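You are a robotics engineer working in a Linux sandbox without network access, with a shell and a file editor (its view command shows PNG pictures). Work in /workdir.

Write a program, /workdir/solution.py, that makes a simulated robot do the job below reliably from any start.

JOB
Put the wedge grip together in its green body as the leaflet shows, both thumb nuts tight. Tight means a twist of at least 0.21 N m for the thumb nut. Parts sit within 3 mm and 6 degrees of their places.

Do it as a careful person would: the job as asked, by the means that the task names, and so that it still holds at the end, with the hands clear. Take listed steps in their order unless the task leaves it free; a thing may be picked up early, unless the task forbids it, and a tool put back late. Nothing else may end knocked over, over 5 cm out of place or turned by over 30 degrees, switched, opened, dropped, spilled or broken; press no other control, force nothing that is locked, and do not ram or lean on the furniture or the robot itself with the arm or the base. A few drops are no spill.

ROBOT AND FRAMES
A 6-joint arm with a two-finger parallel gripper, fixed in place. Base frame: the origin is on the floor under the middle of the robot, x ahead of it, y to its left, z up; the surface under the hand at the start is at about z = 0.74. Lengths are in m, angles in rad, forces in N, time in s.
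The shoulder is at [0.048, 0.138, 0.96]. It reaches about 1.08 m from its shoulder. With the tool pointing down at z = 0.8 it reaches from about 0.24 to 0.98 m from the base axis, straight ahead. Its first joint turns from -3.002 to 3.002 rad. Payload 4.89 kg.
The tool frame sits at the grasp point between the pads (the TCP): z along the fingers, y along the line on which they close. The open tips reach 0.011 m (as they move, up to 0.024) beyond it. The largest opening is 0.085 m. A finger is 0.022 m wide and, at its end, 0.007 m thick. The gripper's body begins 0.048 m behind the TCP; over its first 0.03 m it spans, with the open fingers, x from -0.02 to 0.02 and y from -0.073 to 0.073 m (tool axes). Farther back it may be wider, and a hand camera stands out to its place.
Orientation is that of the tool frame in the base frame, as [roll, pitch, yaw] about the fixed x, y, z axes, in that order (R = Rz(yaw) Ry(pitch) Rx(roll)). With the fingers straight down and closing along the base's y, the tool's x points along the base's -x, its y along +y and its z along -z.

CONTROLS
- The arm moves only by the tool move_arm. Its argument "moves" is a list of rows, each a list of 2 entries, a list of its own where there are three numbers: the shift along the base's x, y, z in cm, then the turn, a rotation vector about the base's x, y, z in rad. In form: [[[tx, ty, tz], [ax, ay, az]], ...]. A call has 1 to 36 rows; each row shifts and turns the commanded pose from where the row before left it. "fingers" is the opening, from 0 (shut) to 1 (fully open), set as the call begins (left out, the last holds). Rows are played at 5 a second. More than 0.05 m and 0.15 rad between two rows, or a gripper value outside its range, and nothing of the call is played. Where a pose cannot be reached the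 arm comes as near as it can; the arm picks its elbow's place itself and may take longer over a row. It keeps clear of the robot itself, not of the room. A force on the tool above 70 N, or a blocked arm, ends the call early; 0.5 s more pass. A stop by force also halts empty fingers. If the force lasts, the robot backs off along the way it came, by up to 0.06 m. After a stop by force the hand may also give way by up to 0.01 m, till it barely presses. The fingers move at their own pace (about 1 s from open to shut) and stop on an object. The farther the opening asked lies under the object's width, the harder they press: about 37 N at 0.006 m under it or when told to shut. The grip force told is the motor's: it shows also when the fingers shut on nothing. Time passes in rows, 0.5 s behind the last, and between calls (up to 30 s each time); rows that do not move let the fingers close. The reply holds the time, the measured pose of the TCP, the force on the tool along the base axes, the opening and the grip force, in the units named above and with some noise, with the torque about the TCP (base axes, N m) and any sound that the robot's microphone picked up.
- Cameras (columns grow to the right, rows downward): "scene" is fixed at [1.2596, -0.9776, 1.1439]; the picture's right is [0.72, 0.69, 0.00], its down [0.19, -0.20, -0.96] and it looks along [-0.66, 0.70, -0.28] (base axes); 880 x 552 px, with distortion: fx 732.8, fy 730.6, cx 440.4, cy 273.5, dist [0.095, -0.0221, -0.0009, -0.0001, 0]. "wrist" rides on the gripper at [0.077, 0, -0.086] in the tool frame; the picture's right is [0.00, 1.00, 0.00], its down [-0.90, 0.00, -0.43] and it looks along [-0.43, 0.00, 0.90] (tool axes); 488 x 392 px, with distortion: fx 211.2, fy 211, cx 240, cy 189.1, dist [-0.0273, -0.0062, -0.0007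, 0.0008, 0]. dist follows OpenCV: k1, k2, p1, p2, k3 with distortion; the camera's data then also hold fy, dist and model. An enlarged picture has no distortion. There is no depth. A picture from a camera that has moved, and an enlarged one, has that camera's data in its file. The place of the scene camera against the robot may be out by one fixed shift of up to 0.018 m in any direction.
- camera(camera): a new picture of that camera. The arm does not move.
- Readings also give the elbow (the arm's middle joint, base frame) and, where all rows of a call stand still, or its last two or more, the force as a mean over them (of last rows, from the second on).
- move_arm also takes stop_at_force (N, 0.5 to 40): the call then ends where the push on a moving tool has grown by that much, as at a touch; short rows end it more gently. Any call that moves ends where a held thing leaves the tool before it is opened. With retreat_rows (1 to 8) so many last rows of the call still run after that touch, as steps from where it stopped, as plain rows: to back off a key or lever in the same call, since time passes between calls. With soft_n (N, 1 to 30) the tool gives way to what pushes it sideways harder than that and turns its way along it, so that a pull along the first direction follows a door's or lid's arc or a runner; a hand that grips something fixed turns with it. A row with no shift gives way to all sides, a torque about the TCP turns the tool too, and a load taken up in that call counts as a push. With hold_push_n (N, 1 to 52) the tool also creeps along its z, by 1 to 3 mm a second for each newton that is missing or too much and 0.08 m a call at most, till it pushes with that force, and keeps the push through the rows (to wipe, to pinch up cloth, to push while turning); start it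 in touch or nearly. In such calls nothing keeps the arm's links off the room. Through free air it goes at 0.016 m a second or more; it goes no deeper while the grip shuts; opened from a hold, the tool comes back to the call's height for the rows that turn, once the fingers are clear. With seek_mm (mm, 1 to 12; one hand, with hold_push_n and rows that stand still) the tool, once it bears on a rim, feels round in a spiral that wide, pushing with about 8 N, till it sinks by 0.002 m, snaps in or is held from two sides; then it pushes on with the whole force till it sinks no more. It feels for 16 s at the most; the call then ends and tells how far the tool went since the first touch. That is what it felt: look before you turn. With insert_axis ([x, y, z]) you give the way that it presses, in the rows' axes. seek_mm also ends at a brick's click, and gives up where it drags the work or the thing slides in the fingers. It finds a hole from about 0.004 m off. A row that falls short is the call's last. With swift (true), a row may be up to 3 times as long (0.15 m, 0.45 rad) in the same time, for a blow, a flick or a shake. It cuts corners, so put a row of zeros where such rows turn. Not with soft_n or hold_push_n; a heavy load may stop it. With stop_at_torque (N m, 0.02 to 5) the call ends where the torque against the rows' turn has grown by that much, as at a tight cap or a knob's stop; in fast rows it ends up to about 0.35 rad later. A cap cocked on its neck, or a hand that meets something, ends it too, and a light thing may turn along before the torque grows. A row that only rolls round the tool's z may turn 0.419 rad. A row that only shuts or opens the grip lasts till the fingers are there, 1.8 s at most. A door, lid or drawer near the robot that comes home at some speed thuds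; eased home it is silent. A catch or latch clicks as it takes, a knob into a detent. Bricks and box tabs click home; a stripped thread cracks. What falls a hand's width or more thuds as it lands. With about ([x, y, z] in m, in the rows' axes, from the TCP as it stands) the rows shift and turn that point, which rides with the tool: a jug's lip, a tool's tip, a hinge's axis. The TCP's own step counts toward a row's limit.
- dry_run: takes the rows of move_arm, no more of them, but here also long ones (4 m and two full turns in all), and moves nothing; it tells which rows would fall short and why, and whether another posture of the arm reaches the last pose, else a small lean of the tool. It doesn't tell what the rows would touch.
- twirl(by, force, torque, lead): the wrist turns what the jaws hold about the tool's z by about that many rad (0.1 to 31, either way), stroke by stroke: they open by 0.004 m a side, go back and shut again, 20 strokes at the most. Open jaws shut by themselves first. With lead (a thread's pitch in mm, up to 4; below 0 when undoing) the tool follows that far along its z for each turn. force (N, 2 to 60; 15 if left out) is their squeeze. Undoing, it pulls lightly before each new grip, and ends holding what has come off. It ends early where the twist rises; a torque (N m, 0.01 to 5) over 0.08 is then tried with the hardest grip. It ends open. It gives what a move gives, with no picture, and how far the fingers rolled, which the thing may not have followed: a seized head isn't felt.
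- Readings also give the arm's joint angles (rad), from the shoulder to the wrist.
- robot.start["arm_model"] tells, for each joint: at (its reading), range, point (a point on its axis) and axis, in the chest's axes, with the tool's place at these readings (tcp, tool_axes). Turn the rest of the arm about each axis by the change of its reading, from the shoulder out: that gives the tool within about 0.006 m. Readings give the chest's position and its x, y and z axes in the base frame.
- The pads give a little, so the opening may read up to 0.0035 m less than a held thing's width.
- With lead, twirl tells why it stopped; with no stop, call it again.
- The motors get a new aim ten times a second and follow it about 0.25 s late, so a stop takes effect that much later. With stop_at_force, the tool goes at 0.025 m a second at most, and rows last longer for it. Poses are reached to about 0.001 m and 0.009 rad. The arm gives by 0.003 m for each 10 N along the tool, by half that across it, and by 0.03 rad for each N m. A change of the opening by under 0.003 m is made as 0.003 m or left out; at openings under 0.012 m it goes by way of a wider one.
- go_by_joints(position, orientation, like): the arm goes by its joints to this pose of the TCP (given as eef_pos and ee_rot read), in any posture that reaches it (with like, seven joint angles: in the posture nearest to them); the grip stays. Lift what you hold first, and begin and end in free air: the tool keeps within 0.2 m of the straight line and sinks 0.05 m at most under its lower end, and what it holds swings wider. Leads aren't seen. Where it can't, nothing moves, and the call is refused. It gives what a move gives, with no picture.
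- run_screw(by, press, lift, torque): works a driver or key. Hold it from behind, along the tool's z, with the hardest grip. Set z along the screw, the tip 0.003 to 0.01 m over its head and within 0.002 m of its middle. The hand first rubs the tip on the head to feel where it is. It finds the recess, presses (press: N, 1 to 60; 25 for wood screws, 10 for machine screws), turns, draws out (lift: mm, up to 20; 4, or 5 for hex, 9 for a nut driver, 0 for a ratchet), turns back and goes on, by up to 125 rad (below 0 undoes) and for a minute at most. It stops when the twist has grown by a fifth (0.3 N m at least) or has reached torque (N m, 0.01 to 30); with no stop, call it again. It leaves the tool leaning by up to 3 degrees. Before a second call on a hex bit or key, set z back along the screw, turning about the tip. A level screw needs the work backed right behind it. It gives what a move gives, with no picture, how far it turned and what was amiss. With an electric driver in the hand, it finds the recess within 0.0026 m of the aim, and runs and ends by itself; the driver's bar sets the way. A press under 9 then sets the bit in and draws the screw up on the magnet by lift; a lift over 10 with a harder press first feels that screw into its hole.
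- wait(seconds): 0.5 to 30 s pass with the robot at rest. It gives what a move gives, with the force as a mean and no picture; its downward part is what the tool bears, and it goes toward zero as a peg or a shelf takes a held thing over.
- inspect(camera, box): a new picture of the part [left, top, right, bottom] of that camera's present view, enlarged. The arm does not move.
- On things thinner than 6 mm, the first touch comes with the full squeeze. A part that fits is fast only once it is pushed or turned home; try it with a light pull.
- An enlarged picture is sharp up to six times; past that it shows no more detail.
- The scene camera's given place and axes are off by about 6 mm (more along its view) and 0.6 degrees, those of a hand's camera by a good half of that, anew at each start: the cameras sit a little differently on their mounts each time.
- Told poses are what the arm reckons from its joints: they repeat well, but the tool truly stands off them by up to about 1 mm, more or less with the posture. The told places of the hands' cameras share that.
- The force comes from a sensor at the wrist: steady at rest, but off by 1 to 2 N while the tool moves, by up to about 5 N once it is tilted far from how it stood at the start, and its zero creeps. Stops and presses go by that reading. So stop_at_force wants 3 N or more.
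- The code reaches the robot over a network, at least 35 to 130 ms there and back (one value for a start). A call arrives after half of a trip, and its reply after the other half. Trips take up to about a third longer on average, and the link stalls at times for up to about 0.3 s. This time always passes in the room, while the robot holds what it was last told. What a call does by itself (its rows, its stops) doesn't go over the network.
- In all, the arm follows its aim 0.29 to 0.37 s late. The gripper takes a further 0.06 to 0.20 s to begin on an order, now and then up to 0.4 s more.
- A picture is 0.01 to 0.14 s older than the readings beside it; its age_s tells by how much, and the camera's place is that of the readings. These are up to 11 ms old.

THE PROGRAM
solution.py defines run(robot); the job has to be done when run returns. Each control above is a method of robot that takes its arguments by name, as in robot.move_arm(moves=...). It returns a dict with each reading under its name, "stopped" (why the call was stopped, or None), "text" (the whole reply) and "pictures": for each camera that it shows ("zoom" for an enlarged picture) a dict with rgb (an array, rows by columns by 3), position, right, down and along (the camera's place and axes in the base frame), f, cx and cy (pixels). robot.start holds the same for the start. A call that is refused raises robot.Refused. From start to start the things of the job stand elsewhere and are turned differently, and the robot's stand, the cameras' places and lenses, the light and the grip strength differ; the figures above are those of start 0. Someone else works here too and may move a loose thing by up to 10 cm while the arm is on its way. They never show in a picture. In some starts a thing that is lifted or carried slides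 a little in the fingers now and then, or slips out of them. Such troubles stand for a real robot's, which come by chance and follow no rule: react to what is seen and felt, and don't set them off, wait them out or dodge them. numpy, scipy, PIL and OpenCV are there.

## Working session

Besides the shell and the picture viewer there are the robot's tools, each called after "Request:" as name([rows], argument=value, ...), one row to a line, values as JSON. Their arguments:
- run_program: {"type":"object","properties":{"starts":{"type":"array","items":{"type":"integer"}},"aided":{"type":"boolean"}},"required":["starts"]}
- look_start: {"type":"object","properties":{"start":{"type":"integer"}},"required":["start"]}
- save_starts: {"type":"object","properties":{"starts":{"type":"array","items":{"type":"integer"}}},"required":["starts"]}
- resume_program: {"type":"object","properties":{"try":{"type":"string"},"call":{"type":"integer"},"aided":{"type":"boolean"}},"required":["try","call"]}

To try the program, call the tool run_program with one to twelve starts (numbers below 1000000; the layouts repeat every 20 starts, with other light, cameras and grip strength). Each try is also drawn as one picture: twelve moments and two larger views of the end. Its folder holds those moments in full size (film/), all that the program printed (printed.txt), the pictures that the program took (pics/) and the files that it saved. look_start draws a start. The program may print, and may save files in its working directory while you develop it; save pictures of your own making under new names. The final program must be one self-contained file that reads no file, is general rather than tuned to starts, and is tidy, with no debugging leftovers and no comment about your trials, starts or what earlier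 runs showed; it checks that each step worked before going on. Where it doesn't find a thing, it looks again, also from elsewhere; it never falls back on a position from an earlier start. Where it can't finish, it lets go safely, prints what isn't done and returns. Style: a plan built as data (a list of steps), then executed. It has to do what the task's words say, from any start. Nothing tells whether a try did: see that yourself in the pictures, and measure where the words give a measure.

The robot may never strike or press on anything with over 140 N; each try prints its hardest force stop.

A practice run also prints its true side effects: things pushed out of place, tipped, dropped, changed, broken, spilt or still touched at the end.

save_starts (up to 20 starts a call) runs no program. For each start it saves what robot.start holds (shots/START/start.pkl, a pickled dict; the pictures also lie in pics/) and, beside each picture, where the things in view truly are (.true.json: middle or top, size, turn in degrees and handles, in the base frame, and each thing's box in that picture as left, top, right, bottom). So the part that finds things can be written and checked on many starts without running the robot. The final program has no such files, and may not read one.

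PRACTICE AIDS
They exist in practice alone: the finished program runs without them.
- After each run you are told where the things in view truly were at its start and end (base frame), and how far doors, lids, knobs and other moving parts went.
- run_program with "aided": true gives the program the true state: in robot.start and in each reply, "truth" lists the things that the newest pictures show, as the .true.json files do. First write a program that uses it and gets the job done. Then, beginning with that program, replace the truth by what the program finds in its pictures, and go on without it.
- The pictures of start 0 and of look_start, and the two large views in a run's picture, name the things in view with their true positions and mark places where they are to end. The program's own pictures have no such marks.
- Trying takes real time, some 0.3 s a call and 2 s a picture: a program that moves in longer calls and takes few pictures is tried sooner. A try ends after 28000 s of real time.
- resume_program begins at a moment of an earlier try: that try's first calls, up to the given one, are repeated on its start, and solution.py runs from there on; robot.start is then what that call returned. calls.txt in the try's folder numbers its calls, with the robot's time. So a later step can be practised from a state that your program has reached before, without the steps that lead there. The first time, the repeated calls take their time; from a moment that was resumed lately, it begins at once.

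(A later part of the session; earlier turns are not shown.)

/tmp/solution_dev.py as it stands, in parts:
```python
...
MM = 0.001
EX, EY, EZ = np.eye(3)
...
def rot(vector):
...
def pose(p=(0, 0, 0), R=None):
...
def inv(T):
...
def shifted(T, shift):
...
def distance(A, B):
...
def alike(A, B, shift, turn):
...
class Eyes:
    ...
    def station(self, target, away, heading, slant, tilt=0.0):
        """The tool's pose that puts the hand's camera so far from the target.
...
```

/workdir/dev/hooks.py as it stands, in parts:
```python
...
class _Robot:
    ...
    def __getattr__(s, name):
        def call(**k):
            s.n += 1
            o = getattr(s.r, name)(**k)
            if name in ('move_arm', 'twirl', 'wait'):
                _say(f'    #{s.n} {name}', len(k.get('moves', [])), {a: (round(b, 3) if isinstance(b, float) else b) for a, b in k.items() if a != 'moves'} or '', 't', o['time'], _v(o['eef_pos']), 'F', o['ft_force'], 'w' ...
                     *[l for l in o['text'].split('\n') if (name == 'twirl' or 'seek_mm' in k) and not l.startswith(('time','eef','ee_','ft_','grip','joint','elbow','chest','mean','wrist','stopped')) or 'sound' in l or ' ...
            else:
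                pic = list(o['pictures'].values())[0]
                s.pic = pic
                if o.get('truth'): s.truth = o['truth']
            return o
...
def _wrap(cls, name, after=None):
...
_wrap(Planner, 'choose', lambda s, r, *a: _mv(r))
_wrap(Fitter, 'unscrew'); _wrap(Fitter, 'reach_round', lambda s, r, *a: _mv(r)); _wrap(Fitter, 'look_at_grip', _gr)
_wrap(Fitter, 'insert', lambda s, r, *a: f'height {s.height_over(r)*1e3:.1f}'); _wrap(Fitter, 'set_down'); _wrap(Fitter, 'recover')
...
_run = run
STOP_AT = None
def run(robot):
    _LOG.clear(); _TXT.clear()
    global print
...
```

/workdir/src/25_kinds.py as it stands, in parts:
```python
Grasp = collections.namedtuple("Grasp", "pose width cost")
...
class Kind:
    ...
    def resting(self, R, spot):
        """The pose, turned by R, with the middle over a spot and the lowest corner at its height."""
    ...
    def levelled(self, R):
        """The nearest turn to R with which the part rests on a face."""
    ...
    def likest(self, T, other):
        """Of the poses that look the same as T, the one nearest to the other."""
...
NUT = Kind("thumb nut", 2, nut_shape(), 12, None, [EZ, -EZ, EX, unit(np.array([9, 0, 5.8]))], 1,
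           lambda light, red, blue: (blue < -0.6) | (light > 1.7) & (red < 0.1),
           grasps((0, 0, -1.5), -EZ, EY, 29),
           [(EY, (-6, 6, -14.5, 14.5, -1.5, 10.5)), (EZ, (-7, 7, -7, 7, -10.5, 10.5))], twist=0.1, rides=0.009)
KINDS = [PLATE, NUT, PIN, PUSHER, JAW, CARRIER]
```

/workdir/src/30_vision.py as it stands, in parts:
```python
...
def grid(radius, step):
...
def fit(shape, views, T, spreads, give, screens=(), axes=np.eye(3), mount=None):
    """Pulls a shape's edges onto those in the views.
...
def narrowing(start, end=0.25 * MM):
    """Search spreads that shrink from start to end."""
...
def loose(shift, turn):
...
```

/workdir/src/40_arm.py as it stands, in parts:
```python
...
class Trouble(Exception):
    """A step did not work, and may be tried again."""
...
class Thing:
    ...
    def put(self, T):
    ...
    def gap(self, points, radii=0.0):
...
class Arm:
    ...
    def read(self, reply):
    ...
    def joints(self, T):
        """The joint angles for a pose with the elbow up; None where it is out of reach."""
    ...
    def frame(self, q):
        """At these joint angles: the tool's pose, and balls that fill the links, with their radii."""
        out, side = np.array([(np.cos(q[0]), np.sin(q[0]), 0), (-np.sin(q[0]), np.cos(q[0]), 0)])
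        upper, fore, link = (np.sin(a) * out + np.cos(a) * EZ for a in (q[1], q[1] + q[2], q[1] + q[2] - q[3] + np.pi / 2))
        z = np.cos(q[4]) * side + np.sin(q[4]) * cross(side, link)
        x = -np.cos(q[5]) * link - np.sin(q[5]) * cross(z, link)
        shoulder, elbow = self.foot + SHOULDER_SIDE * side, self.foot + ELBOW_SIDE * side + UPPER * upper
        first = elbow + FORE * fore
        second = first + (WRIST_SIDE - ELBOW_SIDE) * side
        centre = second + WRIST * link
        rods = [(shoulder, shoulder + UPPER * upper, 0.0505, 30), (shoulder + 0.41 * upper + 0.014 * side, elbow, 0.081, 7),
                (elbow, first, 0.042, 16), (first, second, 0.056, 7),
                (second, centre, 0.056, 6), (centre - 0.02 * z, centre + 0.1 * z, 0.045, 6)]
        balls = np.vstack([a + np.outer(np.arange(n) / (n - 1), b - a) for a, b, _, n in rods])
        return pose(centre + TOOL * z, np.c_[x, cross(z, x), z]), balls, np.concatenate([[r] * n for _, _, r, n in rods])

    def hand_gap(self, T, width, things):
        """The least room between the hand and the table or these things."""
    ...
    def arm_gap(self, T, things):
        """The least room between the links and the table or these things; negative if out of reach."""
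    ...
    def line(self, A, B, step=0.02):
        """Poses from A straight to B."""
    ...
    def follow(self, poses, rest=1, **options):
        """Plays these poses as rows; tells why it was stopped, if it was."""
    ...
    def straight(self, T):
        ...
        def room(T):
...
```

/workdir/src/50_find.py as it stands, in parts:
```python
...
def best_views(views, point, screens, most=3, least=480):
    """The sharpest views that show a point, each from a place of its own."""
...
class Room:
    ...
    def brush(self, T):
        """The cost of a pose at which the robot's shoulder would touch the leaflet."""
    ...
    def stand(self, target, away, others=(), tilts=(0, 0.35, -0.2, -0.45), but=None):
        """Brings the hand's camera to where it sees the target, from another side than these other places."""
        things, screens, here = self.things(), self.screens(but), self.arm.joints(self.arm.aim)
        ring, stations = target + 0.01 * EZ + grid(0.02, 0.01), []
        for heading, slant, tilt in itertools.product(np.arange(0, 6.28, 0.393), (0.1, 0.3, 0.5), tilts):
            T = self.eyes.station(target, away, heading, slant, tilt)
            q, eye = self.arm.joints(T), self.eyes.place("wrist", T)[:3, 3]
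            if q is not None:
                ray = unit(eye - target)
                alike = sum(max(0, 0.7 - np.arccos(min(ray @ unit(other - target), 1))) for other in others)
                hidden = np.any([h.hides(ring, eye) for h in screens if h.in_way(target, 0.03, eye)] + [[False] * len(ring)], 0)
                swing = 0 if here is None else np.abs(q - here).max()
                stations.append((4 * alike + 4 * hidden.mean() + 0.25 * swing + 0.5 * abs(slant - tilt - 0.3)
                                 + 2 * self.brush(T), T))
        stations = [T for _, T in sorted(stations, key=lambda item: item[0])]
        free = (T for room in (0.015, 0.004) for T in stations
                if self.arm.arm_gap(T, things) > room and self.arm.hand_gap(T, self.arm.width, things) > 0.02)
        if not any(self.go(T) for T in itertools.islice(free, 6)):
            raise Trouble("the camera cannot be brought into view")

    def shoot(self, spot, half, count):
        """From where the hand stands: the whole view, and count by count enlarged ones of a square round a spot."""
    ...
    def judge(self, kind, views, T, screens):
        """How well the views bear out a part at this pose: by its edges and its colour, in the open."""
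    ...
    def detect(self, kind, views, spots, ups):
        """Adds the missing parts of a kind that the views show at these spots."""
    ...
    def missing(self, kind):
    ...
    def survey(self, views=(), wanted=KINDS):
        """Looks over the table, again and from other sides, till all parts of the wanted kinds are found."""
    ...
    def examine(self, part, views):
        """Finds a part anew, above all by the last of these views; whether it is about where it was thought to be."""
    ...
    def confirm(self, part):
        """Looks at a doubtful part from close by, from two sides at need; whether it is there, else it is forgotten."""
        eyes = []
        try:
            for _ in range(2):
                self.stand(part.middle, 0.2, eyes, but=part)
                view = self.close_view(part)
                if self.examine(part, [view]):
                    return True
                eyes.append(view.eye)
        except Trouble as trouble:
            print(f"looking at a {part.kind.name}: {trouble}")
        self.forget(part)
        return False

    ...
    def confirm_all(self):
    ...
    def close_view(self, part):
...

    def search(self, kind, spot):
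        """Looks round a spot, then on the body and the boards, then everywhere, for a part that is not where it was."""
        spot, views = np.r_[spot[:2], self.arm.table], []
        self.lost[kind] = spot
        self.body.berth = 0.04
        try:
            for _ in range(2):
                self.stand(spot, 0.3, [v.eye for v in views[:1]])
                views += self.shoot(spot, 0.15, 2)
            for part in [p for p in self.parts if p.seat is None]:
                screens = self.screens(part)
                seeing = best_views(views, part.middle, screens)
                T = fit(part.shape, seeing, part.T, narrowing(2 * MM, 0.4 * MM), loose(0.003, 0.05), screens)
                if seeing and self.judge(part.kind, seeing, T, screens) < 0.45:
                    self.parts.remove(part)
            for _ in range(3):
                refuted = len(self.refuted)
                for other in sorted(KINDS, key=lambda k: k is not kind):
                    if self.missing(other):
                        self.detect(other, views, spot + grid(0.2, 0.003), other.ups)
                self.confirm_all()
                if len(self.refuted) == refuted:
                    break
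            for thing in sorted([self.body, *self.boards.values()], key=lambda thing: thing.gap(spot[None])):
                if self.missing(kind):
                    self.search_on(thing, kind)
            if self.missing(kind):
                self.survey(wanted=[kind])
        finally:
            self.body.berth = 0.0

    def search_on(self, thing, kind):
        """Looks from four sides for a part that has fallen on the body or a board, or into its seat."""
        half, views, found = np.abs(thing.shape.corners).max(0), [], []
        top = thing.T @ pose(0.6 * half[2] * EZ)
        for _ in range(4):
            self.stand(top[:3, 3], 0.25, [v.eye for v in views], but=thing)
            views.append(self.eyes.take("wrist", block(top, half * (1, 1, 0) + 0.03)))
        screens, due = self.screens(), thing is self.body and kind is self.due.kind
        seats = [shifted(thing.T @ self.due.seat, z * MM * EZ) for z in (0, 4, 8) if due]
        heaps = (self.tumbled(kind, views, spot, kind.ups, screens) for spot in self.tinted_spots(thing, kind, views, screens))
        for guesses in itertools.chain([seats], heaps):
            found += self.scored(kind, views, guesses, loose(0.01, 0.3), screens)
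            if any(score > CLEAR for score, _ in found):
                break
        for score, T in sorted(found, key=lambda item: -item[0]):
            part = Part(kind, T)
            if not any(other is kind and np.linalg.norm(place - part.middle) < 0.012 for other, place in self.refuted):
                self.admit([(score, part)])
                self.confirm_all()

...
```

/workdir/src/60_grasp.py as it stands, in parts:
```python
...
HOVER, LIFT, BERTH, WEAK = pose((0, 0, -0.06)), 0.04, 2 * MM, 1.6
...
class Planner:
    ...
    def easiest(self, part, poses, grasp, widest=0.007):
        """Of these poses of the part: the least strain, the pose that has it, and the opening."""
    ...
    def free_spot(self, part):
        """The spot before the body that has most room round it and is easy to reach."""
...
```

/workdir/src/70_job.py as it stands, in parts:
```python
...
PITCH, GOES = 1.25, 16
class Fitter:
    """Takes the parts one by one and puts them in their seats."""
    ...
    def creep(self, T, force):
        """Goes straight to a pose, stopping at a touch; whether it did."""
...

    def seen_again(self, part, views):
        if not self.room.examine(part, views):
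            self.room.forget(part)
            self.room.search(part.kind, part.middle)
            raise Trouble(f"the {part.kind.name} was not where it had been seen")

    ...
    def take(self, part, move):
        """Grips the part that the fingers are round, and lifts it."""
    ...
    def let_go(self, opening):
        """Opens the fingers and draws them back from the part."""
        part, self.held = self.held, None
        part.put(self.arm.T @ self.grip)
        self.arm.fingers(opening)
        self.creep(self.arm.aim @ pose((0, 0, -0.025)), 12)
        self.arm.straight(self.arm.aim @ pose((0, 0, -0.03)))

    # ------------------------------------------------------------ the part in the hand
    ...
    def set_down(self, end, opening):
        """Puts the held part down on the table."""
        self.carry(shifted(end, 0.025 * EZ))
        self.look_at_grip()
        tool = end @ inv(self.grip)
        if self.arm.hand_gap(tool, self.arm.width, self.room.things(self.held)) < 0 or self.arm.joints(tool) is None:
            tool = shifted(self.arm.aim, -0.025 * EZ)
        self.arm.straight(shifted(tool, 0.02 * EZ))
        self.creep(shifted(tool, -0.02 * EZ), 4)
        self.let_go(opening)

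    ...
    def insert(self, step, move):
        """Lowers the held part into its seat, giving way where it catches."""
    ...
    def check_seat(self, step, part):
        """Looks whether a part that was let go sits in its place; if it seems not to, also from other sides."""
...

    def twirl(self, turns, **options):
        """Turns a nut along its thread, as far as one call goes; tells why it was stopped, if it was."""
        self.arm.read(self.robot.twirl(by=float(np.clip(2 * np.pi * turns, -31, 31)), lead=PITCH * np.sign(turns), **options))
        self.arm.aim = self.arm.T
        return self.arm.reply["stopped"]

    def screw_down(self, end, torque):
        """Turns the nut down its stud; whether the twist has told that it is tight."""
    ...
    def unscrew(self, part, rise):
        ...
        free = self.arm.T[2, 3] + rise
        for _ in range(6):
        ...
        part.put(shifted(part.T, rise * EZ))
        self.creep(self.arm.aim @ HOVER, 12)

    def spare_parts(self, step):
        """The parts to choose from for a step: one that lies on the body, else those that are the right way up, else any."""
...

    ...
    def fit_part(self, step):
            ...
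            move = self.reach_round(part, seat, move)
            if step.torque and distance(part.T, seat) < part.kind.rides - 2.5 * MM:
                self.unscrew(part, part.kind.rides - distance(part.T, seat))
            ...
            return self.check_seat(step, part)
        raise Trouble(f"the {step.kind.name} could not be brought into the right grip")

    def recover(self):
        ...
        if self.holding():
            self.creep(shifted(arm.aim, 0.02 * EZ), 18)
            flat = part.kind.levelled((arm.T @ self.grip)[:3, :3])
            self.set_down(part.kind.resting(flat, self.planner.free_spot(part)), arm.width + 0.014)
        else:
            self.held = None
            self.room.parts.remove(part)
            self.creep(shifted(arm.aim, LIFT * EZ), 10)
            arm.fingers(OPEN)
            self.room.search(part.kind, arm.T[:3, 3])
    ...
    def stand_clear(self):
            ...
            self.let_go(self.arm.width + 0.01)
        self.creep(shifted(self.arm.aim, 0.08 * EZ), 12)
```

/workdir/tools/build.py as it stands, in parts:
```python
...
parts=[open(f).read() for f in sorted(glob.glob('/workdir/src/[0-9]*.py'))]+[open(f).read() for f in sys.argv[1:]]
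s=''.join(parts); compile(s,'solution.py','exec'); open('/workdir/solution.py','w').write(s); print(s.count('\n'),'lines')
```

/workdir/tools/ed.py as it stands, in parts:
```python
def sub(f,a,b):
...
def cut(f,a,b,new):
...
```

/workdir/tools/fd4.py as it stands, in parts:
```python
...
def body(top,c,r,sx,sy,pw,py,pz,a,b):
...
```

```bash
cd /workdir; export OMP_NUM_THREADS=1; rm -rf /tmp/src_bak4; cp -r src /tmp/src_bak4; cat tools/ed.py; cat > /tmp/e.py <<'E'
exec(open('/workdir/tools/ed.py').read())
sub('src/40_arm.py',"(elbow, first, 0.042, 16)","(elbow, first + 0.04 * fore, 0.042, 18)")
sub('src/50_find.py','''        """Looks at a doubtful part from close by, from two sides at need; whether it is there, else it is forgotten."""
        eyes = []
        try:
            for _ in range(2):
                self.stand(part.middle, 0.2, eyes, but=part)
                view = self.close_view(part)
                if self.examine(part, [view]):
                    return True
                eyes.append(view.eye)
''','''        """Looks at a doubtful part from close by till a view bears out the one before; else it is forgotten."""
        eyes, misses = [], 0
        try:
            while misses < 2 and len(eyes) < 4:
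                self.stand(part.middle, 0.2, eyes, but=part)
                view, before = self.close_view(part), part.T
                eyes.append(view.eye)
                if not self.examine(part, [view]):
                    misses += 1
                elif alike(part.kind.likest(part.T, before), before, 4 * MM, 0.3):
                    return True
''')
cut('src/50_find.py','    def search(self, kind, spot):','    def search_on(self','''    def search(self, kind, spot):
        """Looks round a spot and on the body and the boards, then everywhere, for a part that is not where it was."""
        spot = self.lost[kind] = np.r_[spot[:2], self.arm.table]
        looks = [(0.01, functools.partial(self.search_round, spot))]
        for thing, least in [(self.body, 0)] + [(board, 0.02) for board in self.boards.values()]:
            looks.append((max(thing.gap(spot[None]), least), functools.partial(self.search_on, thing)))
        self.body.berth = 0.04
        try:
            for _, look in sorted(looks, key=lambda item: item[0]):
                if self.missing(kind):
                    look(kind)
            if self.missing(kind):
                self.survey(wanted=[kind])
        finally:
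            self.body.berth = 0.0

    def search_round(self, spot, kind):
        """Looks from two sides at the table round a spot, also for other parts that have left their places."""
        views = []
        for _ in range(2):
            self.stand(spot, 0.3, [v.eye for v in views[:1]])
            views += self.shoot(spot, 0.15, 2)
        for part in [p for p in self.parts if p.seat is None]:
            screens = self.screens(part)
            seeing = best_views(views, part.middle, screens)
            T = fit(part.shape, seeing, part.T, narrowing(2 * MM, 0.4 * MM), loose(0.003, 0.05), screens)
            if seeing and self.judge(part.kind, seeing, T, screens) < 0.45:
                self.parts.remove(part)
        for _ in range(3):
            refuted = len(self.refuted)
            for other in sorted(KINDS, key=lambda k: k is not kind):
                if self.missing(other):
                    self.detect(other, views, spot + grid(0.2, 0.003), other.ups)
            self.confirm_all()
            if len(self.refuted) == refuted:
                break

''')
sub('src/50_find.py','''        for heading, slant, tilt in itertools.product(np.arange(0, 6.28, 0.393), (0.1, 0.3, 0.5), tilts):
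            T = self.eyes.station(target, away, heading, slant, tilt)
''','''        for heading, slant, tilt, more in itertools.product(np.arange(16) * np.pi / 8, (0.1, 0.3, 0.5), tilts, (0, 0.07)):
            T = self.eyes.station(target, away + more, heading, slant, tilt)
''')
sub('src/50_find.py','''                alike = sum(max(0, 0.7''','''                repeat = sum(max(0, 0.7''')
sub('src/50_find.py','''                stations.append((4 * alike + 4 * hidden.mean() + 0.25 * swing + 0.5 * abs(slant - tilt - 0.3)
                                 + 2 * self.brush(T), T))''','''                stations.append((4 * repeat + 4 * hidden.mean() + 0.25 * swing + 0.5 * abs(slant - tilt - 0.3)
                                 + 2 * self.brush(T) + 30 * more, T))''')
sub('src/70_job.py','''    def seen_again(self''','''    def back_off(self, T, force):
        """Creeps toward a pose, as far as the arm's links have room."""
        arm, things = self.arm, self.room.things(self.held)
        least = min(arm.arm_gap(arm.aim, things), BERTH) - MM
        poses = itertools.takewhile(lambda S: arm.arm_gap(S, things) > least, arm.line(arm.aim, T, 0.004))
        arm.follow(poses, stop_at_force=force)

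    def seen_again(self''')
sub('src/70_job.py','''        self.creep(self.arm.aim @ pose((0, 0, -0.025)), 12)
        self.arm.straight(self.arm.aim @ pose((0, 0, -0.03)))
''','''        self.back_off(self.arm.aim @ pose((0, 0, -0.055)), 12)
''')
sub('src/70_job.py','''        tool = end @ inv(self.grip)
        if self.arm.hand_gap(tool, self.arm.width, self.room.things(self.held)) < 0 or self.arm.joints(tool) is None:
''','''        tool, things = end @ inv(self.grip), self.room.things(self.held)
        if min(self.arm.hand_gap(tool, self.arm.width, things), self.arm.arm_gap(tool, things)) < 0:
''')
sub('src/70_job.py','''        self.creep(self.arm.aim @ HOVER, 12)''','''        self.back_off(self.arm.aim @ HOVER, 12)''')
sub('src/70_job.py','''            self.creep(shifted(arm.aim, 0.02 * EZ), 18)
            flat = part.kind.levelled((arm.T @ self.grip)[:3, :3])
            self.set_down(part.kind.resting(flat, self.planner.free_spot(part)), arm.width + 0.014)
''','''            self.back_off(shifted(arm.aim, 0.02 * EZ), 18)
            flat, spot = part.kind.levelled((arm.T @ self.grip)[:3, :3]), self.planner.free_spot(part)
            ends = [part.kind.resting(rot(k * np.pi / 4 * EZ) @ flat, spot) for k in range(8)]
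            self.set_down(self.planner.easiest(part, ends, Grasp(inv(self.grip), arm.width, 0))[1], arm.width + 0.014)
''')
sub('src/70_job.py','''            self.creep(shifted(arm.aim, LIFT * EZ), 10)
''','''            self.back_off(shifted(arm.aim, LIFT * EZ), 10)
''')
sub('src/70_job.py','''        self.creep(shifted(self.arm.aim, 0.08 * EZ), 12)''','''        self.back_off(shifted(self.arm.aim, 0.08 * EZ), 12)''')
E
python /tmp/e.py; cat dev/faults.py; cat tools/build.py; awk 'length>120' src/*.py | wc -l; awk 'length>130' src/*.py | wc -l
```

```text
def sub(f,a,b):
    f='/workdir/'+f; s=open(f).read(); assert s.count(a)==1,(f,s.count(a),a); open(f,'w').write(s.replace(a,b))
def cut(f,a,b,new):
    f='/workdir/'+f; s=open(f).read(); assert s.count(a)==1,(f,s.count(a),a); i=s.index(a); j=s.index(b,i+1) if b else len(s); open(f,'w').write(s[:i]+new+s[j:])


# ======================= fault injection: lets go of a step's part on the way to its seat
_rng = np.random.default_rng(SEED)
_count = collections.Counter()
_ins = Fitter.insert
def _ins2(self, step, move):
    where = WHERE(step, _count[step.name])
    if where:
        _count[step.name] += 1
        B, arm = self.room.body.T, self.arm
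        end = step.kind.likest(self.seat_of(step), move.end)
        off = 0
        if where == 'near':
            way = unit((end[:3, 3] - arm.aim[:3, 3]) * [1, 1, 0]) * _rng.uniform(0, 0.07) + np.r_[_rng.normal(0, 0.01, 2), 0]
            arm.straight(shifted(arm.aim, _rng.uniform(0.02, 0.04) * EZ))
            self.room.go(shifted(turned(arm.aim, _rng.normal(0, 0.08, 3) * [1, 1, 3], arm.aim[:3, 3]), way), self.held, self.grip)
        elif where == 'seat':
            self.carry(shifted(end, (step.lead + 14) * MM * EZ))
            self.line_up(step, end, (step.lead + 3) * MM)
            if _rng.random() < 0.6: self.creep(shifted(arm.aim, -8 * MM * EZ), 8)
        else:
            off = {'body': (_rng.uniform(-0.09, 0.09), _rng.uniform(-0.05, 0.05), _rng.uniform(0.095, 0.115)),
                   'table': (_rng.uniform(-0.1, 0.1), _rng.uniform(-0.17, -0.12), _rng.uniform(0.07, 0.11))}[where]
            T = pose(apply(B, off), rot(_rng.normal(0, 0.15, 3) * [1, 1, 4]) @ end[:3, :3])
            if not self.room.go(T @ inv(self.grip), self.held, self.grip):
                self.carry(pose(T[:3, 3], end[:3, :3]))
        w = arm.width
        arm.fingers(w + 0.02); arm.straight(shifted(arm.aim, 0.03 * EZ)); arm.fingers(0)
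        _say('FAULT', step.name, where, _v(off))
        raise Trouble('test drop')
    return _ins(self, step, move)
Fitter.insert = _ins2
import glob,sys
parts=[open(f).read() for f in sorted(glob.glob('/workdir/src/[0-9]*.py'))]+[open(f).read() for f in sys.argv[1:]]
s=''.join(parts); compile(s,'solution.py','exec'); open('/workdir/solution.py','w').write(s); print(s.count('\n'),'lines')
45
6
```

```bash
cd /workdir; grep -h " twirl " runs/0[12]*/trace.txt runs/030*/trace.txt | sed 's/.* w [0-9.]* [0-9.]* //' | sed 's/[0-9][0-9.]*/N/g' | sort | uniq -c | sort -rn | cut -c1-400; grep " twirl " runs/029_start18/trace.txt | cut -c1-420
```

```text
     64  fingers rolled: N strokes: N
     32 the twist at the wrist rose to the torque asked for fingers rolled: N strokes: N
      4  hardest press of base, trunk or arm so far: N N fingers rolled: N strokes: N
      3  hardest press of base, trunk or arm so far: N N stops so far: N fingers rolled: N strokes: N
      2 the twist at the wrist rose to the torque asked for hardest press of base, trunk or arm so far: N N fingers rolled: N strokes: N
      2 the grip shut on nothing hardest press of base, trunk or arm so far: N N stops so far: N fingers rolled: N strokes: N
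      2  mean force: [N, -N, N] wrist_torque: [-N, N, N] fingers rolled: N strokes: N
      1 the twist at the wrist rose to the torque asked for mean force: [N, N, N] wrist_torque: [-N, N, N] fingers rolled: N strokes: N stopped: the twist at the wrist rose to the torque asked for
      1 the twist at the wrist rose to the torque asked for mean force: [N, -N, -N] wrist_torque: [-N, -N, -N] fingers rolled: N strokes: N stopped: the twist at the wrist rose to the torque asked for
      1  mean force: [N, N, N] wrist_torque: [N, N, N] fingers rolled: N strokes: N
      1  mean force: [-N, -N, N] wrist_torque: [N, -N, N] fingers rolled: N strokes: N
    #446 twirl 0 {'by': 31.0, 'lead': np.float64(1.25), 'torque': 0.3} t 748.9 [552.8, 380.8, 830.5] F [-0.4, -0.4, 1.3] w 0.042 0.0  fingers rolled: 18.151 strokes: 7
    #447 twirl 0 {'by': 31.0, 'lead': np.float64(1.25), 'torque': 0.3} t 813.0 [553.1, 381.2, 825.9] F [-1.3, -0.7, 0.9] w 0.0416 0.1  fingers rolled: 15.708 strokes: 6
    #448 twirl 0 {'by': 31.0, 'lead': np.float64(1.25), 'torque': 0.3} t 849.5 [553.1, 381.0, 824.9] F [-0.9, -0.6, 1.3] w 0.042 0.0 the twist at the wrist rose to the torque asked for fingers rolled: 4.224 strokes: 4
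    #473 twirl 0 {'by': 31.0, 'lead': np.float64(1.25), 'torque': 0.3} t 954.3 [663.1, 270.5, 829.7] F [-0.8, -0.6, 2.0] w 0.042 0.0  fingers rolled: 18.326 strokes: 7
    #474 twirl 0 {'by': 31.0, 'lead': np.float64(1.25), 'torque': 0.3} t 1017.9 [663.1, 270.6, 826.8] F [-0.9, -0.7, 0.7] w 0.042 0.0  fingers rolled: 15.708 strokes: 6
    #475 twirl 0 {'by': 31.0, 'lead': np.float64(1.25), 'torque': 0.3} t 1054.2 [663.3, 271.0, 825.1] F [-1.3, -0.5, 0.9] w 0.042 0.0 the twist at the wrist rose to the torque asked for fingers rolled: 4.224 strokes: 4
```

```bash
cd /workdir; export OMP_NUM_THREADS=1; cat > /tmp/e.py <<'E'
exec(open('/workdir/tools/ed.py').read())
cut('src/70_job.py','    def twirl(self, turns','    def spare_parts(self','''    def screw_down(self, part, end, torque):
        """Turns the nut between the fingers down its stud till the twist tells that it is tight, and draws back."""
        arm, stopped, self.held = self.arm, "", None
        part.put(end)
        for _ in range(6):
            if not stopped:
                arm.read(self.robot.twirl(by=31, lead=PITCH, torque=torque))
                arm.aim, stopped = arm.T, arm.reply["stopped"] or ""
        self.back_off(arm.aim @ HOVER, 12)
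        if "twist" not in stopped:
            raise Trouble(f"the {part.kind.name} did not come tight")

''')
cut('src/70_job.py','''            if step.torque and distance(part.T, seat)''','''        raise Trouble(f"the {step.kind.name} could not be brought''','''            if step.torque and move.seats and distance(part.T, seat) < part.kind.rides - 2.5 * MM:
                self.screw_down(part, seat, step.torque)
                return self.check_seat(step, part)
            self.take(part, move)
            if not move.seats:
                self.set_down(move.end, move.release)
                continue
            end = self.insert(step, move)
            if step.torque:
                self.screw_down(part, end, step.torque)
            else:
                self.let_go(move.release)
            return self.check_seat(step, part)
''')
sub('dev/hooks.py',"_wrap(Fitter, 'unscrew'); ","_wrap(Fitter, 'screw_down'); ")
sub('dev/hooks.py',"            s.n += 1\n","            s.n += 1\n            if s.n > CAP: raise RuntimeError('call cap')\n")
sub('dev/hooks.py',"STOP_AT = None\n","STOP_AT = None\nCAP = 1100\n")
E
python /tmp/e.py
cat > dev/fault_twirl.py <<'E'


# ======================= fault injection: the first screwing of each nut is cut short
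_cut = collections.Counter()
_sd = Fitter.screw_down
def _sd2(self, part, end, torque):
    name = self.room.due.name
    _cut[name] += 1
    if _cut[name] > 1: return _sd(self, part, end, torque)
    arm, self.held = self.arm, None
    part.put(end)
    for by in ((12,) if 'right' in name else (31, 31, 31)):
        arm.read(self.robot.twirl(by=by, lead=PITCH, torque=torque)); arm.aim = arm.T
    self.back_off(arm.aim @ HOVER, 12)
    raise Trouble('test: not tight')
Fitter.screw_down = _sd2
E
cat > /tmp/cfg.py <<'E'

SEED=3
WHERE=lambda step,n: "seat" if step.kind is NUT and n==0 else None
E
python tools/build.py dev/hooks.py /tmp/cfg.py dev/faults.py dev/fault_twirl.py
```

```text
2199 lines
```

Request:
run_program(starts=[3], aided=true)

```text
start 3: the program ran to its end; ended at 1072 s after 422 calls; force stops 0; side effects: none; picture: runs/032_start3/film.png
truly, at the start (base frame, m): pusher block middle [0.688, 0.195, 0.765], turned 124.0 degrees; jaw carrier middle [0.786, 0.118, 0.765], turned -56.0 degrees; toothed jaw middle [0.576, 0.206, 0.759], turned -139.0 degrees; jaw carrier middle [0.942, 0.171, 0.759], turned 47.0 degrees; toothed jaw middle [0.798, 0.223, 0.767], turned -75.0 degrees; guide pin middle [0.357, 0.421, 0.773], turned 135.0 degrees; keeper plate middle [0.472, 0.55, 0.76], turned -45.0 degrees; guide pin middle [0.315, 0.463, 0.773], turned 135.0 degrees; keeper plate middle [0.419, 0.497, 0.76], turned 135.0 degrees; thumb nut middle [0.394, 0.605, 0.758], turned 116.0 degrees; thumb nut middle [0.33, 0.567, 0.758], turned 91.0 degrees; wedge grip leaflet middle [0.371, 0.171, 0.873], turned 134.0 degrees; grip body middle [0.565, 0.353, 0.774], turned 135.0 degrees; jaw board middle [0.764, 0.172, 0.744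], turned 124.0 degrees
truly, at the end (base frame, m): pusher block middle [0.543, 0.332, 0.773], turned 135.0 degrees; jaw carrier middle [0.598, 0.336, 0.773], turned -45.0 degrees; toothed jaw middle [0.583, 0.35, 0.779], turned -45.0 degrees; jaw carrier middle [0.549, 0.385, 0.773], turned 135.0 degrees; toothed jaw middle [0.563, 0.371, 0.779], turned 135.0 degrees; guide pin middle [0.596, 0.338, 0.781], turned 46.0 degrees; keeper plate middle [0.614, 0.319, 0.793], turned -45.0 degrees; guide pin middle [0.551, 0.383, 0.781], turned 45.0 degrees; keeper plate middle [0.531, 0.403, 0.793], turned 135.0 degrees; thumb nut middle [0.518, 0.416, 0.806], turned 33.0 degrees; thumb nut middle [0.628, 0.305, 0.806], turned 120.0 degrees; grip body middle [0.565, 0.353, 0.774], turned 135.0 degrees; jaw board middle [0.764, 0.172, 0.744], turned 124.0 degrees; wedge grip leaflet middle [0.371, 0.171, 0.873], turned 134.0 degrees; pin board middle [0.378, 0.527, 0.754], turned 135.0 degrees
right thumb nut: test drop
right thumb nut: test: not tight
left thumb nut: the fingers shut to 0.000 m on the thumb nut
left thumb nut: the thumb nut was not where it had been seen
left thumb nut: test drop
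left thumb nut: test: not tight
the wedge grip is together
```

```bash
cd /workdir; cat tools/tr.sh; tools/tr.sh 032 'STEP right thumb' 110 c | cut -c1-210
```

```text
#!/bin/bash
# usage: tr.sh RUN 'from' lines [calls] : compact trace; with a 4th argument also the force-guarded calls
d=$(ls -d /workdir/runs/$1* | tail -1)
pat='^    #'; [ -n "$4" ] && pat="^    #.*(move_arm [0-9]+  t|'fingers')"
awk "/$2/{f=1} f" $d/trace.txt | grep -v "^      " | grep -v -E "reckon_body|$pat|  confirm |  recover " | sed -e 's/ body \[.*//' -e 's/, /,/g' -e 's/\([1-9][0-9]*\)\.[0-9]\([],]\)/\1\2/g' -e 's/-0\.0\([],]\)/0\1/g' -e 's/stopped in row//' -e 's/; the commanded.*//' -e "s/'stop_at_force': //" -e 's/the force on the tool changed by as much as was asked/touch/' | cut -c1-${W:-150} | head -$3
STEP right thumb nut # 258
  choose [0.7s #258] cost 0.01 seats True w 29 open 43 rel 37 pick [393,604,780][-180,0.0,-141] end [517,416,829][179,0.1,-165]
  choose [0.6s #258] cost 0.02 seats True w 29 open 43 rel 37 pick [329,567,780][180,0.0,-76] end [517,416,829][179,0.1,-165]
  examine [0.0s #260] True thumb nut [393,604,757][0.0,0.0,11] views [119] [0.88] err[-0.2,-0.7,-0.2] yaw 116.0 tilt 0
  examine [0.1s #263] True thumb nut [394,605,757][0.0,0.0,11] views [119,120] [0.31,0.85] err[0.0,0.7,-0.2] yaw 116.0 tilt 0
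    #265 move_arm 17 {6} t 460.9 [394,606,779] F [-0.3,-0.4,0.3] w 0.0432 0.0 
  reach_round [0.6s #265] cost 0.01 seats True w 29 open 43 rel 37 pick [394,605,779][180,0,-138] end [517,416,829][179,0.1,-165]
    #267 move_arm 12 {18} t 466.4 [394,605,818] F [-0.7,0.0,-1] w 0.0276 32.4 
  look_at_grip [0.3s #271] grip [1,0.4,19][179,0.5,-172] views [122,123] [0.9,0.49] err[-0.5,0.3,1] yaw 82.0 tilt 1
  look_at_grip [0.3s #275] grip [1,0.2,19][-180,0.5,-172] views [125,126] [0.9,0.47] err[-0.1,0,0.7] yaw 82.0 tilt 0
    #277 move_arm 4 {8} t 475.0 [519,416,834] F [-0.8,0.1,0.0] w 0.0276 32.3 
FAULT right thumb nut seat 0
PRINT right thumb nut: test drop
    #282 move_arm 12 {10} t 485.3 [519,416,904] F [-0.5,-0.3,-0.2] w 0.0 26.6 
  examine [0.1s #293] True thumb nut [517,415,815][0.2,0.0,127] views [131] [0.92] err[-0.7,-0.4,1] yaw 82.0 tilt 0
  search_on [2.1s #293] pics 132
  search [2.1s #293] pics 132
  choose [1.0s #293] cost 0.01 seats True w 29 open 43 rel 37 pick [517,415,837][-180,-0.2,-142] end [517,416,829][180,0.0,-165]
  examine [0.1s #295] True thumb nut [517,415,815][0.1,0.1,127] views [132] [0.92] err[-0.3,-0.3,1] yaw 82.0 tilt 0
  examine [0.1s #298] True thumb nut [517,416,815][-0.1,0.0,127] views [132,133] [0.66,0.91] err[-0.7,0.1,1] yaw 82.0 tilt 0
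    #300 move_arm 17 {6} t 521.0 [517,415,835] F [-0.6,0.0,0.4] w 0.0436 0.2 
  reach_round [0.6s #300] cost 0.01 seats True w 29 open 43 rel 37 pick [517,416,837][-180,0.1,-142] end [517,416,829][180,0.0,-165]
    #302 move_arm 12 {18} t 526.3 [516,415,875] F [-0.4,0.0,-0.9] w 0.03 32.6 
  look_at_grip [0.3s #306] grip [0.0,0,21][179,0,0.0] views [135,136] [0.91,0.56] err[-0.6,-0.1,0.8] yaw 60.0 tilt 0
  look_at_grip [0.3s #310] grip [0.0,-0.5,21][179,0,0.0] views [138,139] [0.92,0.51] err[-0.4,-0.3,0.9] yaw 60.0 tilt 0
    #312 move_arm 6 {8} t 534.0 [517,416,836] F [-0.3,-0.1,0.4] w 0.03 33.2  4: touch
  insert [1.0s #312] height 8.0
    #313 twirl 0 {'by': 12,'lead': 1.25,'torque': 0.3} t 587.6 [517,416,833] F [-1,-0.6,-0.1] w 0.0452 0.1  fingers rolled: 12.008 strokes: 6
    #314 move_arm 16 {12} t 591.6 [516,416,893] F [-0.9,-0.2,-0.3] w 0.0452 0.1 
PRINT right thumb nut: test: not tight
  choose [1.1s #314] cost 0.01 seats True w 29 open 43 rel 37 pick [517,415,829][180,0.1,-164] end [517,415,829][180,0.1,-165]
  examine [0.1s #316] True thumb nut [517,416,812][-0.2,0.1,-162] views [140] [0.93] err[-0.7,0.0,0.6] yaw 93.0 tilt 0
  examine [0.1s #319] True thumb nut [517,416,812][-0.1,0.0,-162] views [140,141] [0.92,0.91] err[-0.6,0.0,0.8] yaw 93.0 tilt 0
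    #322 move_arm 16 {6} t 608.4 [517,415,834] F [-0.2,-0.2,0.1] w 0.042 0.1 
  reach_round [0.7s #322] cost 0.01 seats True w 29 open 43 rel 37 pick [517,416,834][179,0.0,-162] end [517,415,829][180,0.1,-165]
    #323 twirl 0 {'by': 31,'lead': 1.25,'torque': 0.3} t 675.6 [517,416,833] F [-0.4,-0.1,-0.3] w 0.042 0.1  fingers rolled: 18.151 strokes: 7
    #324 twirl 0 {'by': 31,'lead': 1.25,'torque': 0.3} t 723.9 [517,416,832] F [-0.3,0.2,-0.4] w 0.042 0.2 the twist at the wrist rose to the torque a
    #325 move_arm 16 {12} t 727.9 [516,415,892] F [0.0,0.0,-0.7] w 0.042 0.1 
  screw_down [0.1s #325] 
  SEAT right thumb nut off [0.4,-0.1,0] deg 2.2 views [142,143] err[-0.6,0,1] yaw 33.0 tilt 0
STEP left thumb nut # 327
  choose [0.6s #327] cost 0.02 seats True w 29 open 43 rel 37 pick [329,567,780][180,0.0,-76] end [627,305,829][180,0.1,-165]
  examine [0.0s #329] True thumb nut [329,567,757][0.0,0.0,15] views [144] [0.89] err[-0.2,0.4,-0.2] yaw 91.0 tilt 0
  examine [0.1s #332] True thumb nut [329,567,757][0,0.0,15] views [144,145] [0.47,0.88] err[-0.8,0.8,-0.2] yaw 91.0 tilt 0
    #335 move_arm 17 {6} t 745.7 [329,568,779] F [-0.1,-0.2,0.5] w 0.042 0.0 
  reach_round [0.5s #335] cost 0.02 seats True w 29 open 43 rel 37 pick [329,567,779][180,0,-74] end [627,305,829][180,0.1,-165]
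    #338 move_arm 15 {12} t 754.1 [329,567,833] F [-0.1,-0.3,-0.5] w 0.0432 0.1 
PRINT left thumb nut: the fingers shut to 0.000 m on the thumb nut
  choose [0.6s #338] cost 0.03 seats True w 29 open 43 rel 37 pick [329,567,779][180,0,-44] end [627,305,829][180,0.1,-165]
  examine [0.2s #340] False thumb nut [329,567,757][0.0,0.0,105] views [146] [-0.19] err[-98,0.9,-0.2] yaw 91.0 tilt 0
  search [2.4s #352] pics 157
  reach_round TROUBLE the thumb nut was not where it had been seen
PRINT left thumb nut: the thumb nut was not where it had been seen
  choose [0.5s #352] cost 0.03 seats True w 29 open 43 rel 37 pick [427,567,780][180,0,136] end [627,305,829][180,0.1,-165]
  examine [0.0s #354] True thumb nut [427,567,757][0,0,16] views [157] [0.85] err[-0.7,0.8,-0.2] yaw 91.0 tilt 0
  examine [0.1s #356] True thumb nut [428,567,757][0.0,0,15] views [157,158] [0.39,0.86] err[0.2,0.3,-0.2] yaw 91.0 tilt 0
    #358 move_arm 16 {6} t 781.0 [429,567,779] F [-0.1,0.0,-0.1] w 0.0432 0.1 
  reach_round [0.5s #358] cost 0.03 seats True w 29 open 43 rel 37 pick [428,567,779][180,0,135] end [627,305,829][180,0.1,-165]
    #360 move_arm 12 {18} t 786.3 [428,567,819] F [-0.1,0.1,-1] w 0.03 33.3 
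  look_at_grip [0.3s #364] grip [1,0.1,20][-180,-0.1,179] views [160,161] [0.91,0.76] err[-0.3,0,0.5] yaw 150.0 tilt 0
  look_at_grip [0.3s #368] grip [1,0.2,20][180,-0.2,179] views [163,164] [0.91,0.76] err[-0.5,0.3,0.6] yaw 150.0 tilt 0
    #370 move_arm 4 {8} t 796.0 [628,305,835] F [-1,-1,-1] w 0.03 33.1  4: touch
FAULT left thumb nut seat 0
PRINT left thumb nut: test drop
    #375 move_arm 12 {10} t 806.1 [628,306,904] F [-0.7,-0.5,-0.1] w 0.0 24.6 
  examine [0.0s #386] True thumb nut [628,305,815][0.0,-0.2,-44] views [169] [0.93] err[0.1,0.5,1] yaw 150.0 tilt 0
  search_on [1.9s #386] pics 170
  search [1.9s #386] pics 170
  choose [0.8s #386] cost 0.00 seats True w 29 open 43 rel 37 pick [628,305,837][-179,0.1,-164] end [627,305,829][179,0.1,-165]
  examine [0.0s #388] True thumb nut [628,305,815][0.1,-0.2,-44] views [170] [0.91] err[0,0.9,1] yaw 150.0 tilt 0
  examine [0.1s #391] True thumb nut [628,305,814][0.0,-0.2,-44] views [170,171] [0.91,0.93] err[0.0,0.7,0.9] yaw 150.0 tilt 0
    #393 move_arm 17 {6} t 845.0 [627,305,835] F [-0.7,0.2,0.4] w 0.0428 0.1 
  reach_round [0.5s #393] cost 0.00 seats True w 29 open 43 rel 37 pick [627,305,837][-179,0.1,-164] end [627,305,829][179,0.1,-165]
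    #395 move_arm 12 {18} t 850.3 [628,305,875] F [-0.2,-0.1,-1] w 0.03 32.3 
  look_at_grip [0.2s #399] grip [0.4,-0.1,20][180,-0.2,179] views [173,174] [0.91,0.6] err[-0.3,-0.1,0.8] yaw 150.0 tilt 0
  look_at_grip [0.2s #403] grip [0.2,0.2,20][180,-0.1,179] views [176,177] [0.92,0.69] err[-0.1,0,0.9] yaw 150.0 tilt 0
    #405 move_arm 6 {8} t 857.2 [627,305,836] F [-0.9,-0.1,0.8] w 0.03 31.9  5: touch
  insert [0.8s #405] height 8.0
    #406 twirl 0 {'by': 31,'lead': 1.25,'torque': 0.3} t 924.2 [627,306,833] F [-0.5,-0.1,-0.1] w 0.0452 0.0  fingers rolled: 18.326 strokes: 7
    #407 twirl 0 {'by': 31,'lead': 1.25,'torque': 0.3} t 989.8 [627,305,830] F [-0.2,-0.2,0.0] w 0.0452 0.1  fingers rolled: 15.708 strokes: 6
    #408 twirl 0 {'by': 31,'lead': 1.25,'torque': 0.3} t 1028.1 [628,305,829] F [-0.2,0.2,0.2] w 0.0452 0.1 the twist at the wrist rose to the torque 
    #409 move_arm 17 {12} t 1032.3 [628,305,888] F [-0.4,0.3,-0.1] w 0.0452 0.0 
PRINT left thumb nut: test: not tight
  choose [0.8s #409] cost 0.00 seats True w 29 open 43 rel 37 pick [628,305,829][179,0.1,-164] end [628,305,829][179,0.1,-165]
  examine [0.0s #411] True thumb nut [627,305,807][-0.1,0,14] views [178] [0.91] err[-0.1,0.8,1] yaw 120.0 tilt 0
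  examine [0.1s #414] True thumb nut [627,305,807][-0.1,-0.1,14] views [178,179] [0.91,0.92] err[-0.1,0.8,1] yaw 120.0 tilt 0
    #417 move_arm 17 {6} t 1049.9 [627,306,828] F [-0.3,-0.2,0.0] w 0.042 0.0 
  reach_round [0.6s #417] cost 0.00 seats True w 29 open 43 rel 37 pick [627,305,829][-179,0.1,-165] end [628,305,829][179,0.1,-165]
    #418 twirl 0 {'by': 31,'lead': 1.25,'torque': 0.3} t 1063.2 [628,306,828] F [-0.5,0.0,0.1] w 0.0432 0.0 the twist at the wrist rose to the torque 
    #419 move_arm 16 {12} t 1067.2 [627,306,888] F [-0.1,0.3,-0.4] w 0.0432 0.0 
  screw_down [0.0s #419] 
  SEAT left thumb nut off [0.2,0,0] deg 0.0 views [180,181] err[-0.1,1,1] yaw 120.0 tilt 0
    #422 move_arm 21 {12} t 1072.4 [628,305,968] F [0.0,0.1,-0.3] w 0.0432 0.1 
PRINT the wedge grip is together
```

```bash
cd /workdir; export OMP_NUM_THREADS=1; python tools/build.py dev/hooks.py; df -h /workdir | tail -1; du -sh runs
```

```text
2147 lines
/dev/vda        252G  6.2G   75G   8% /
4.8G	runs
```

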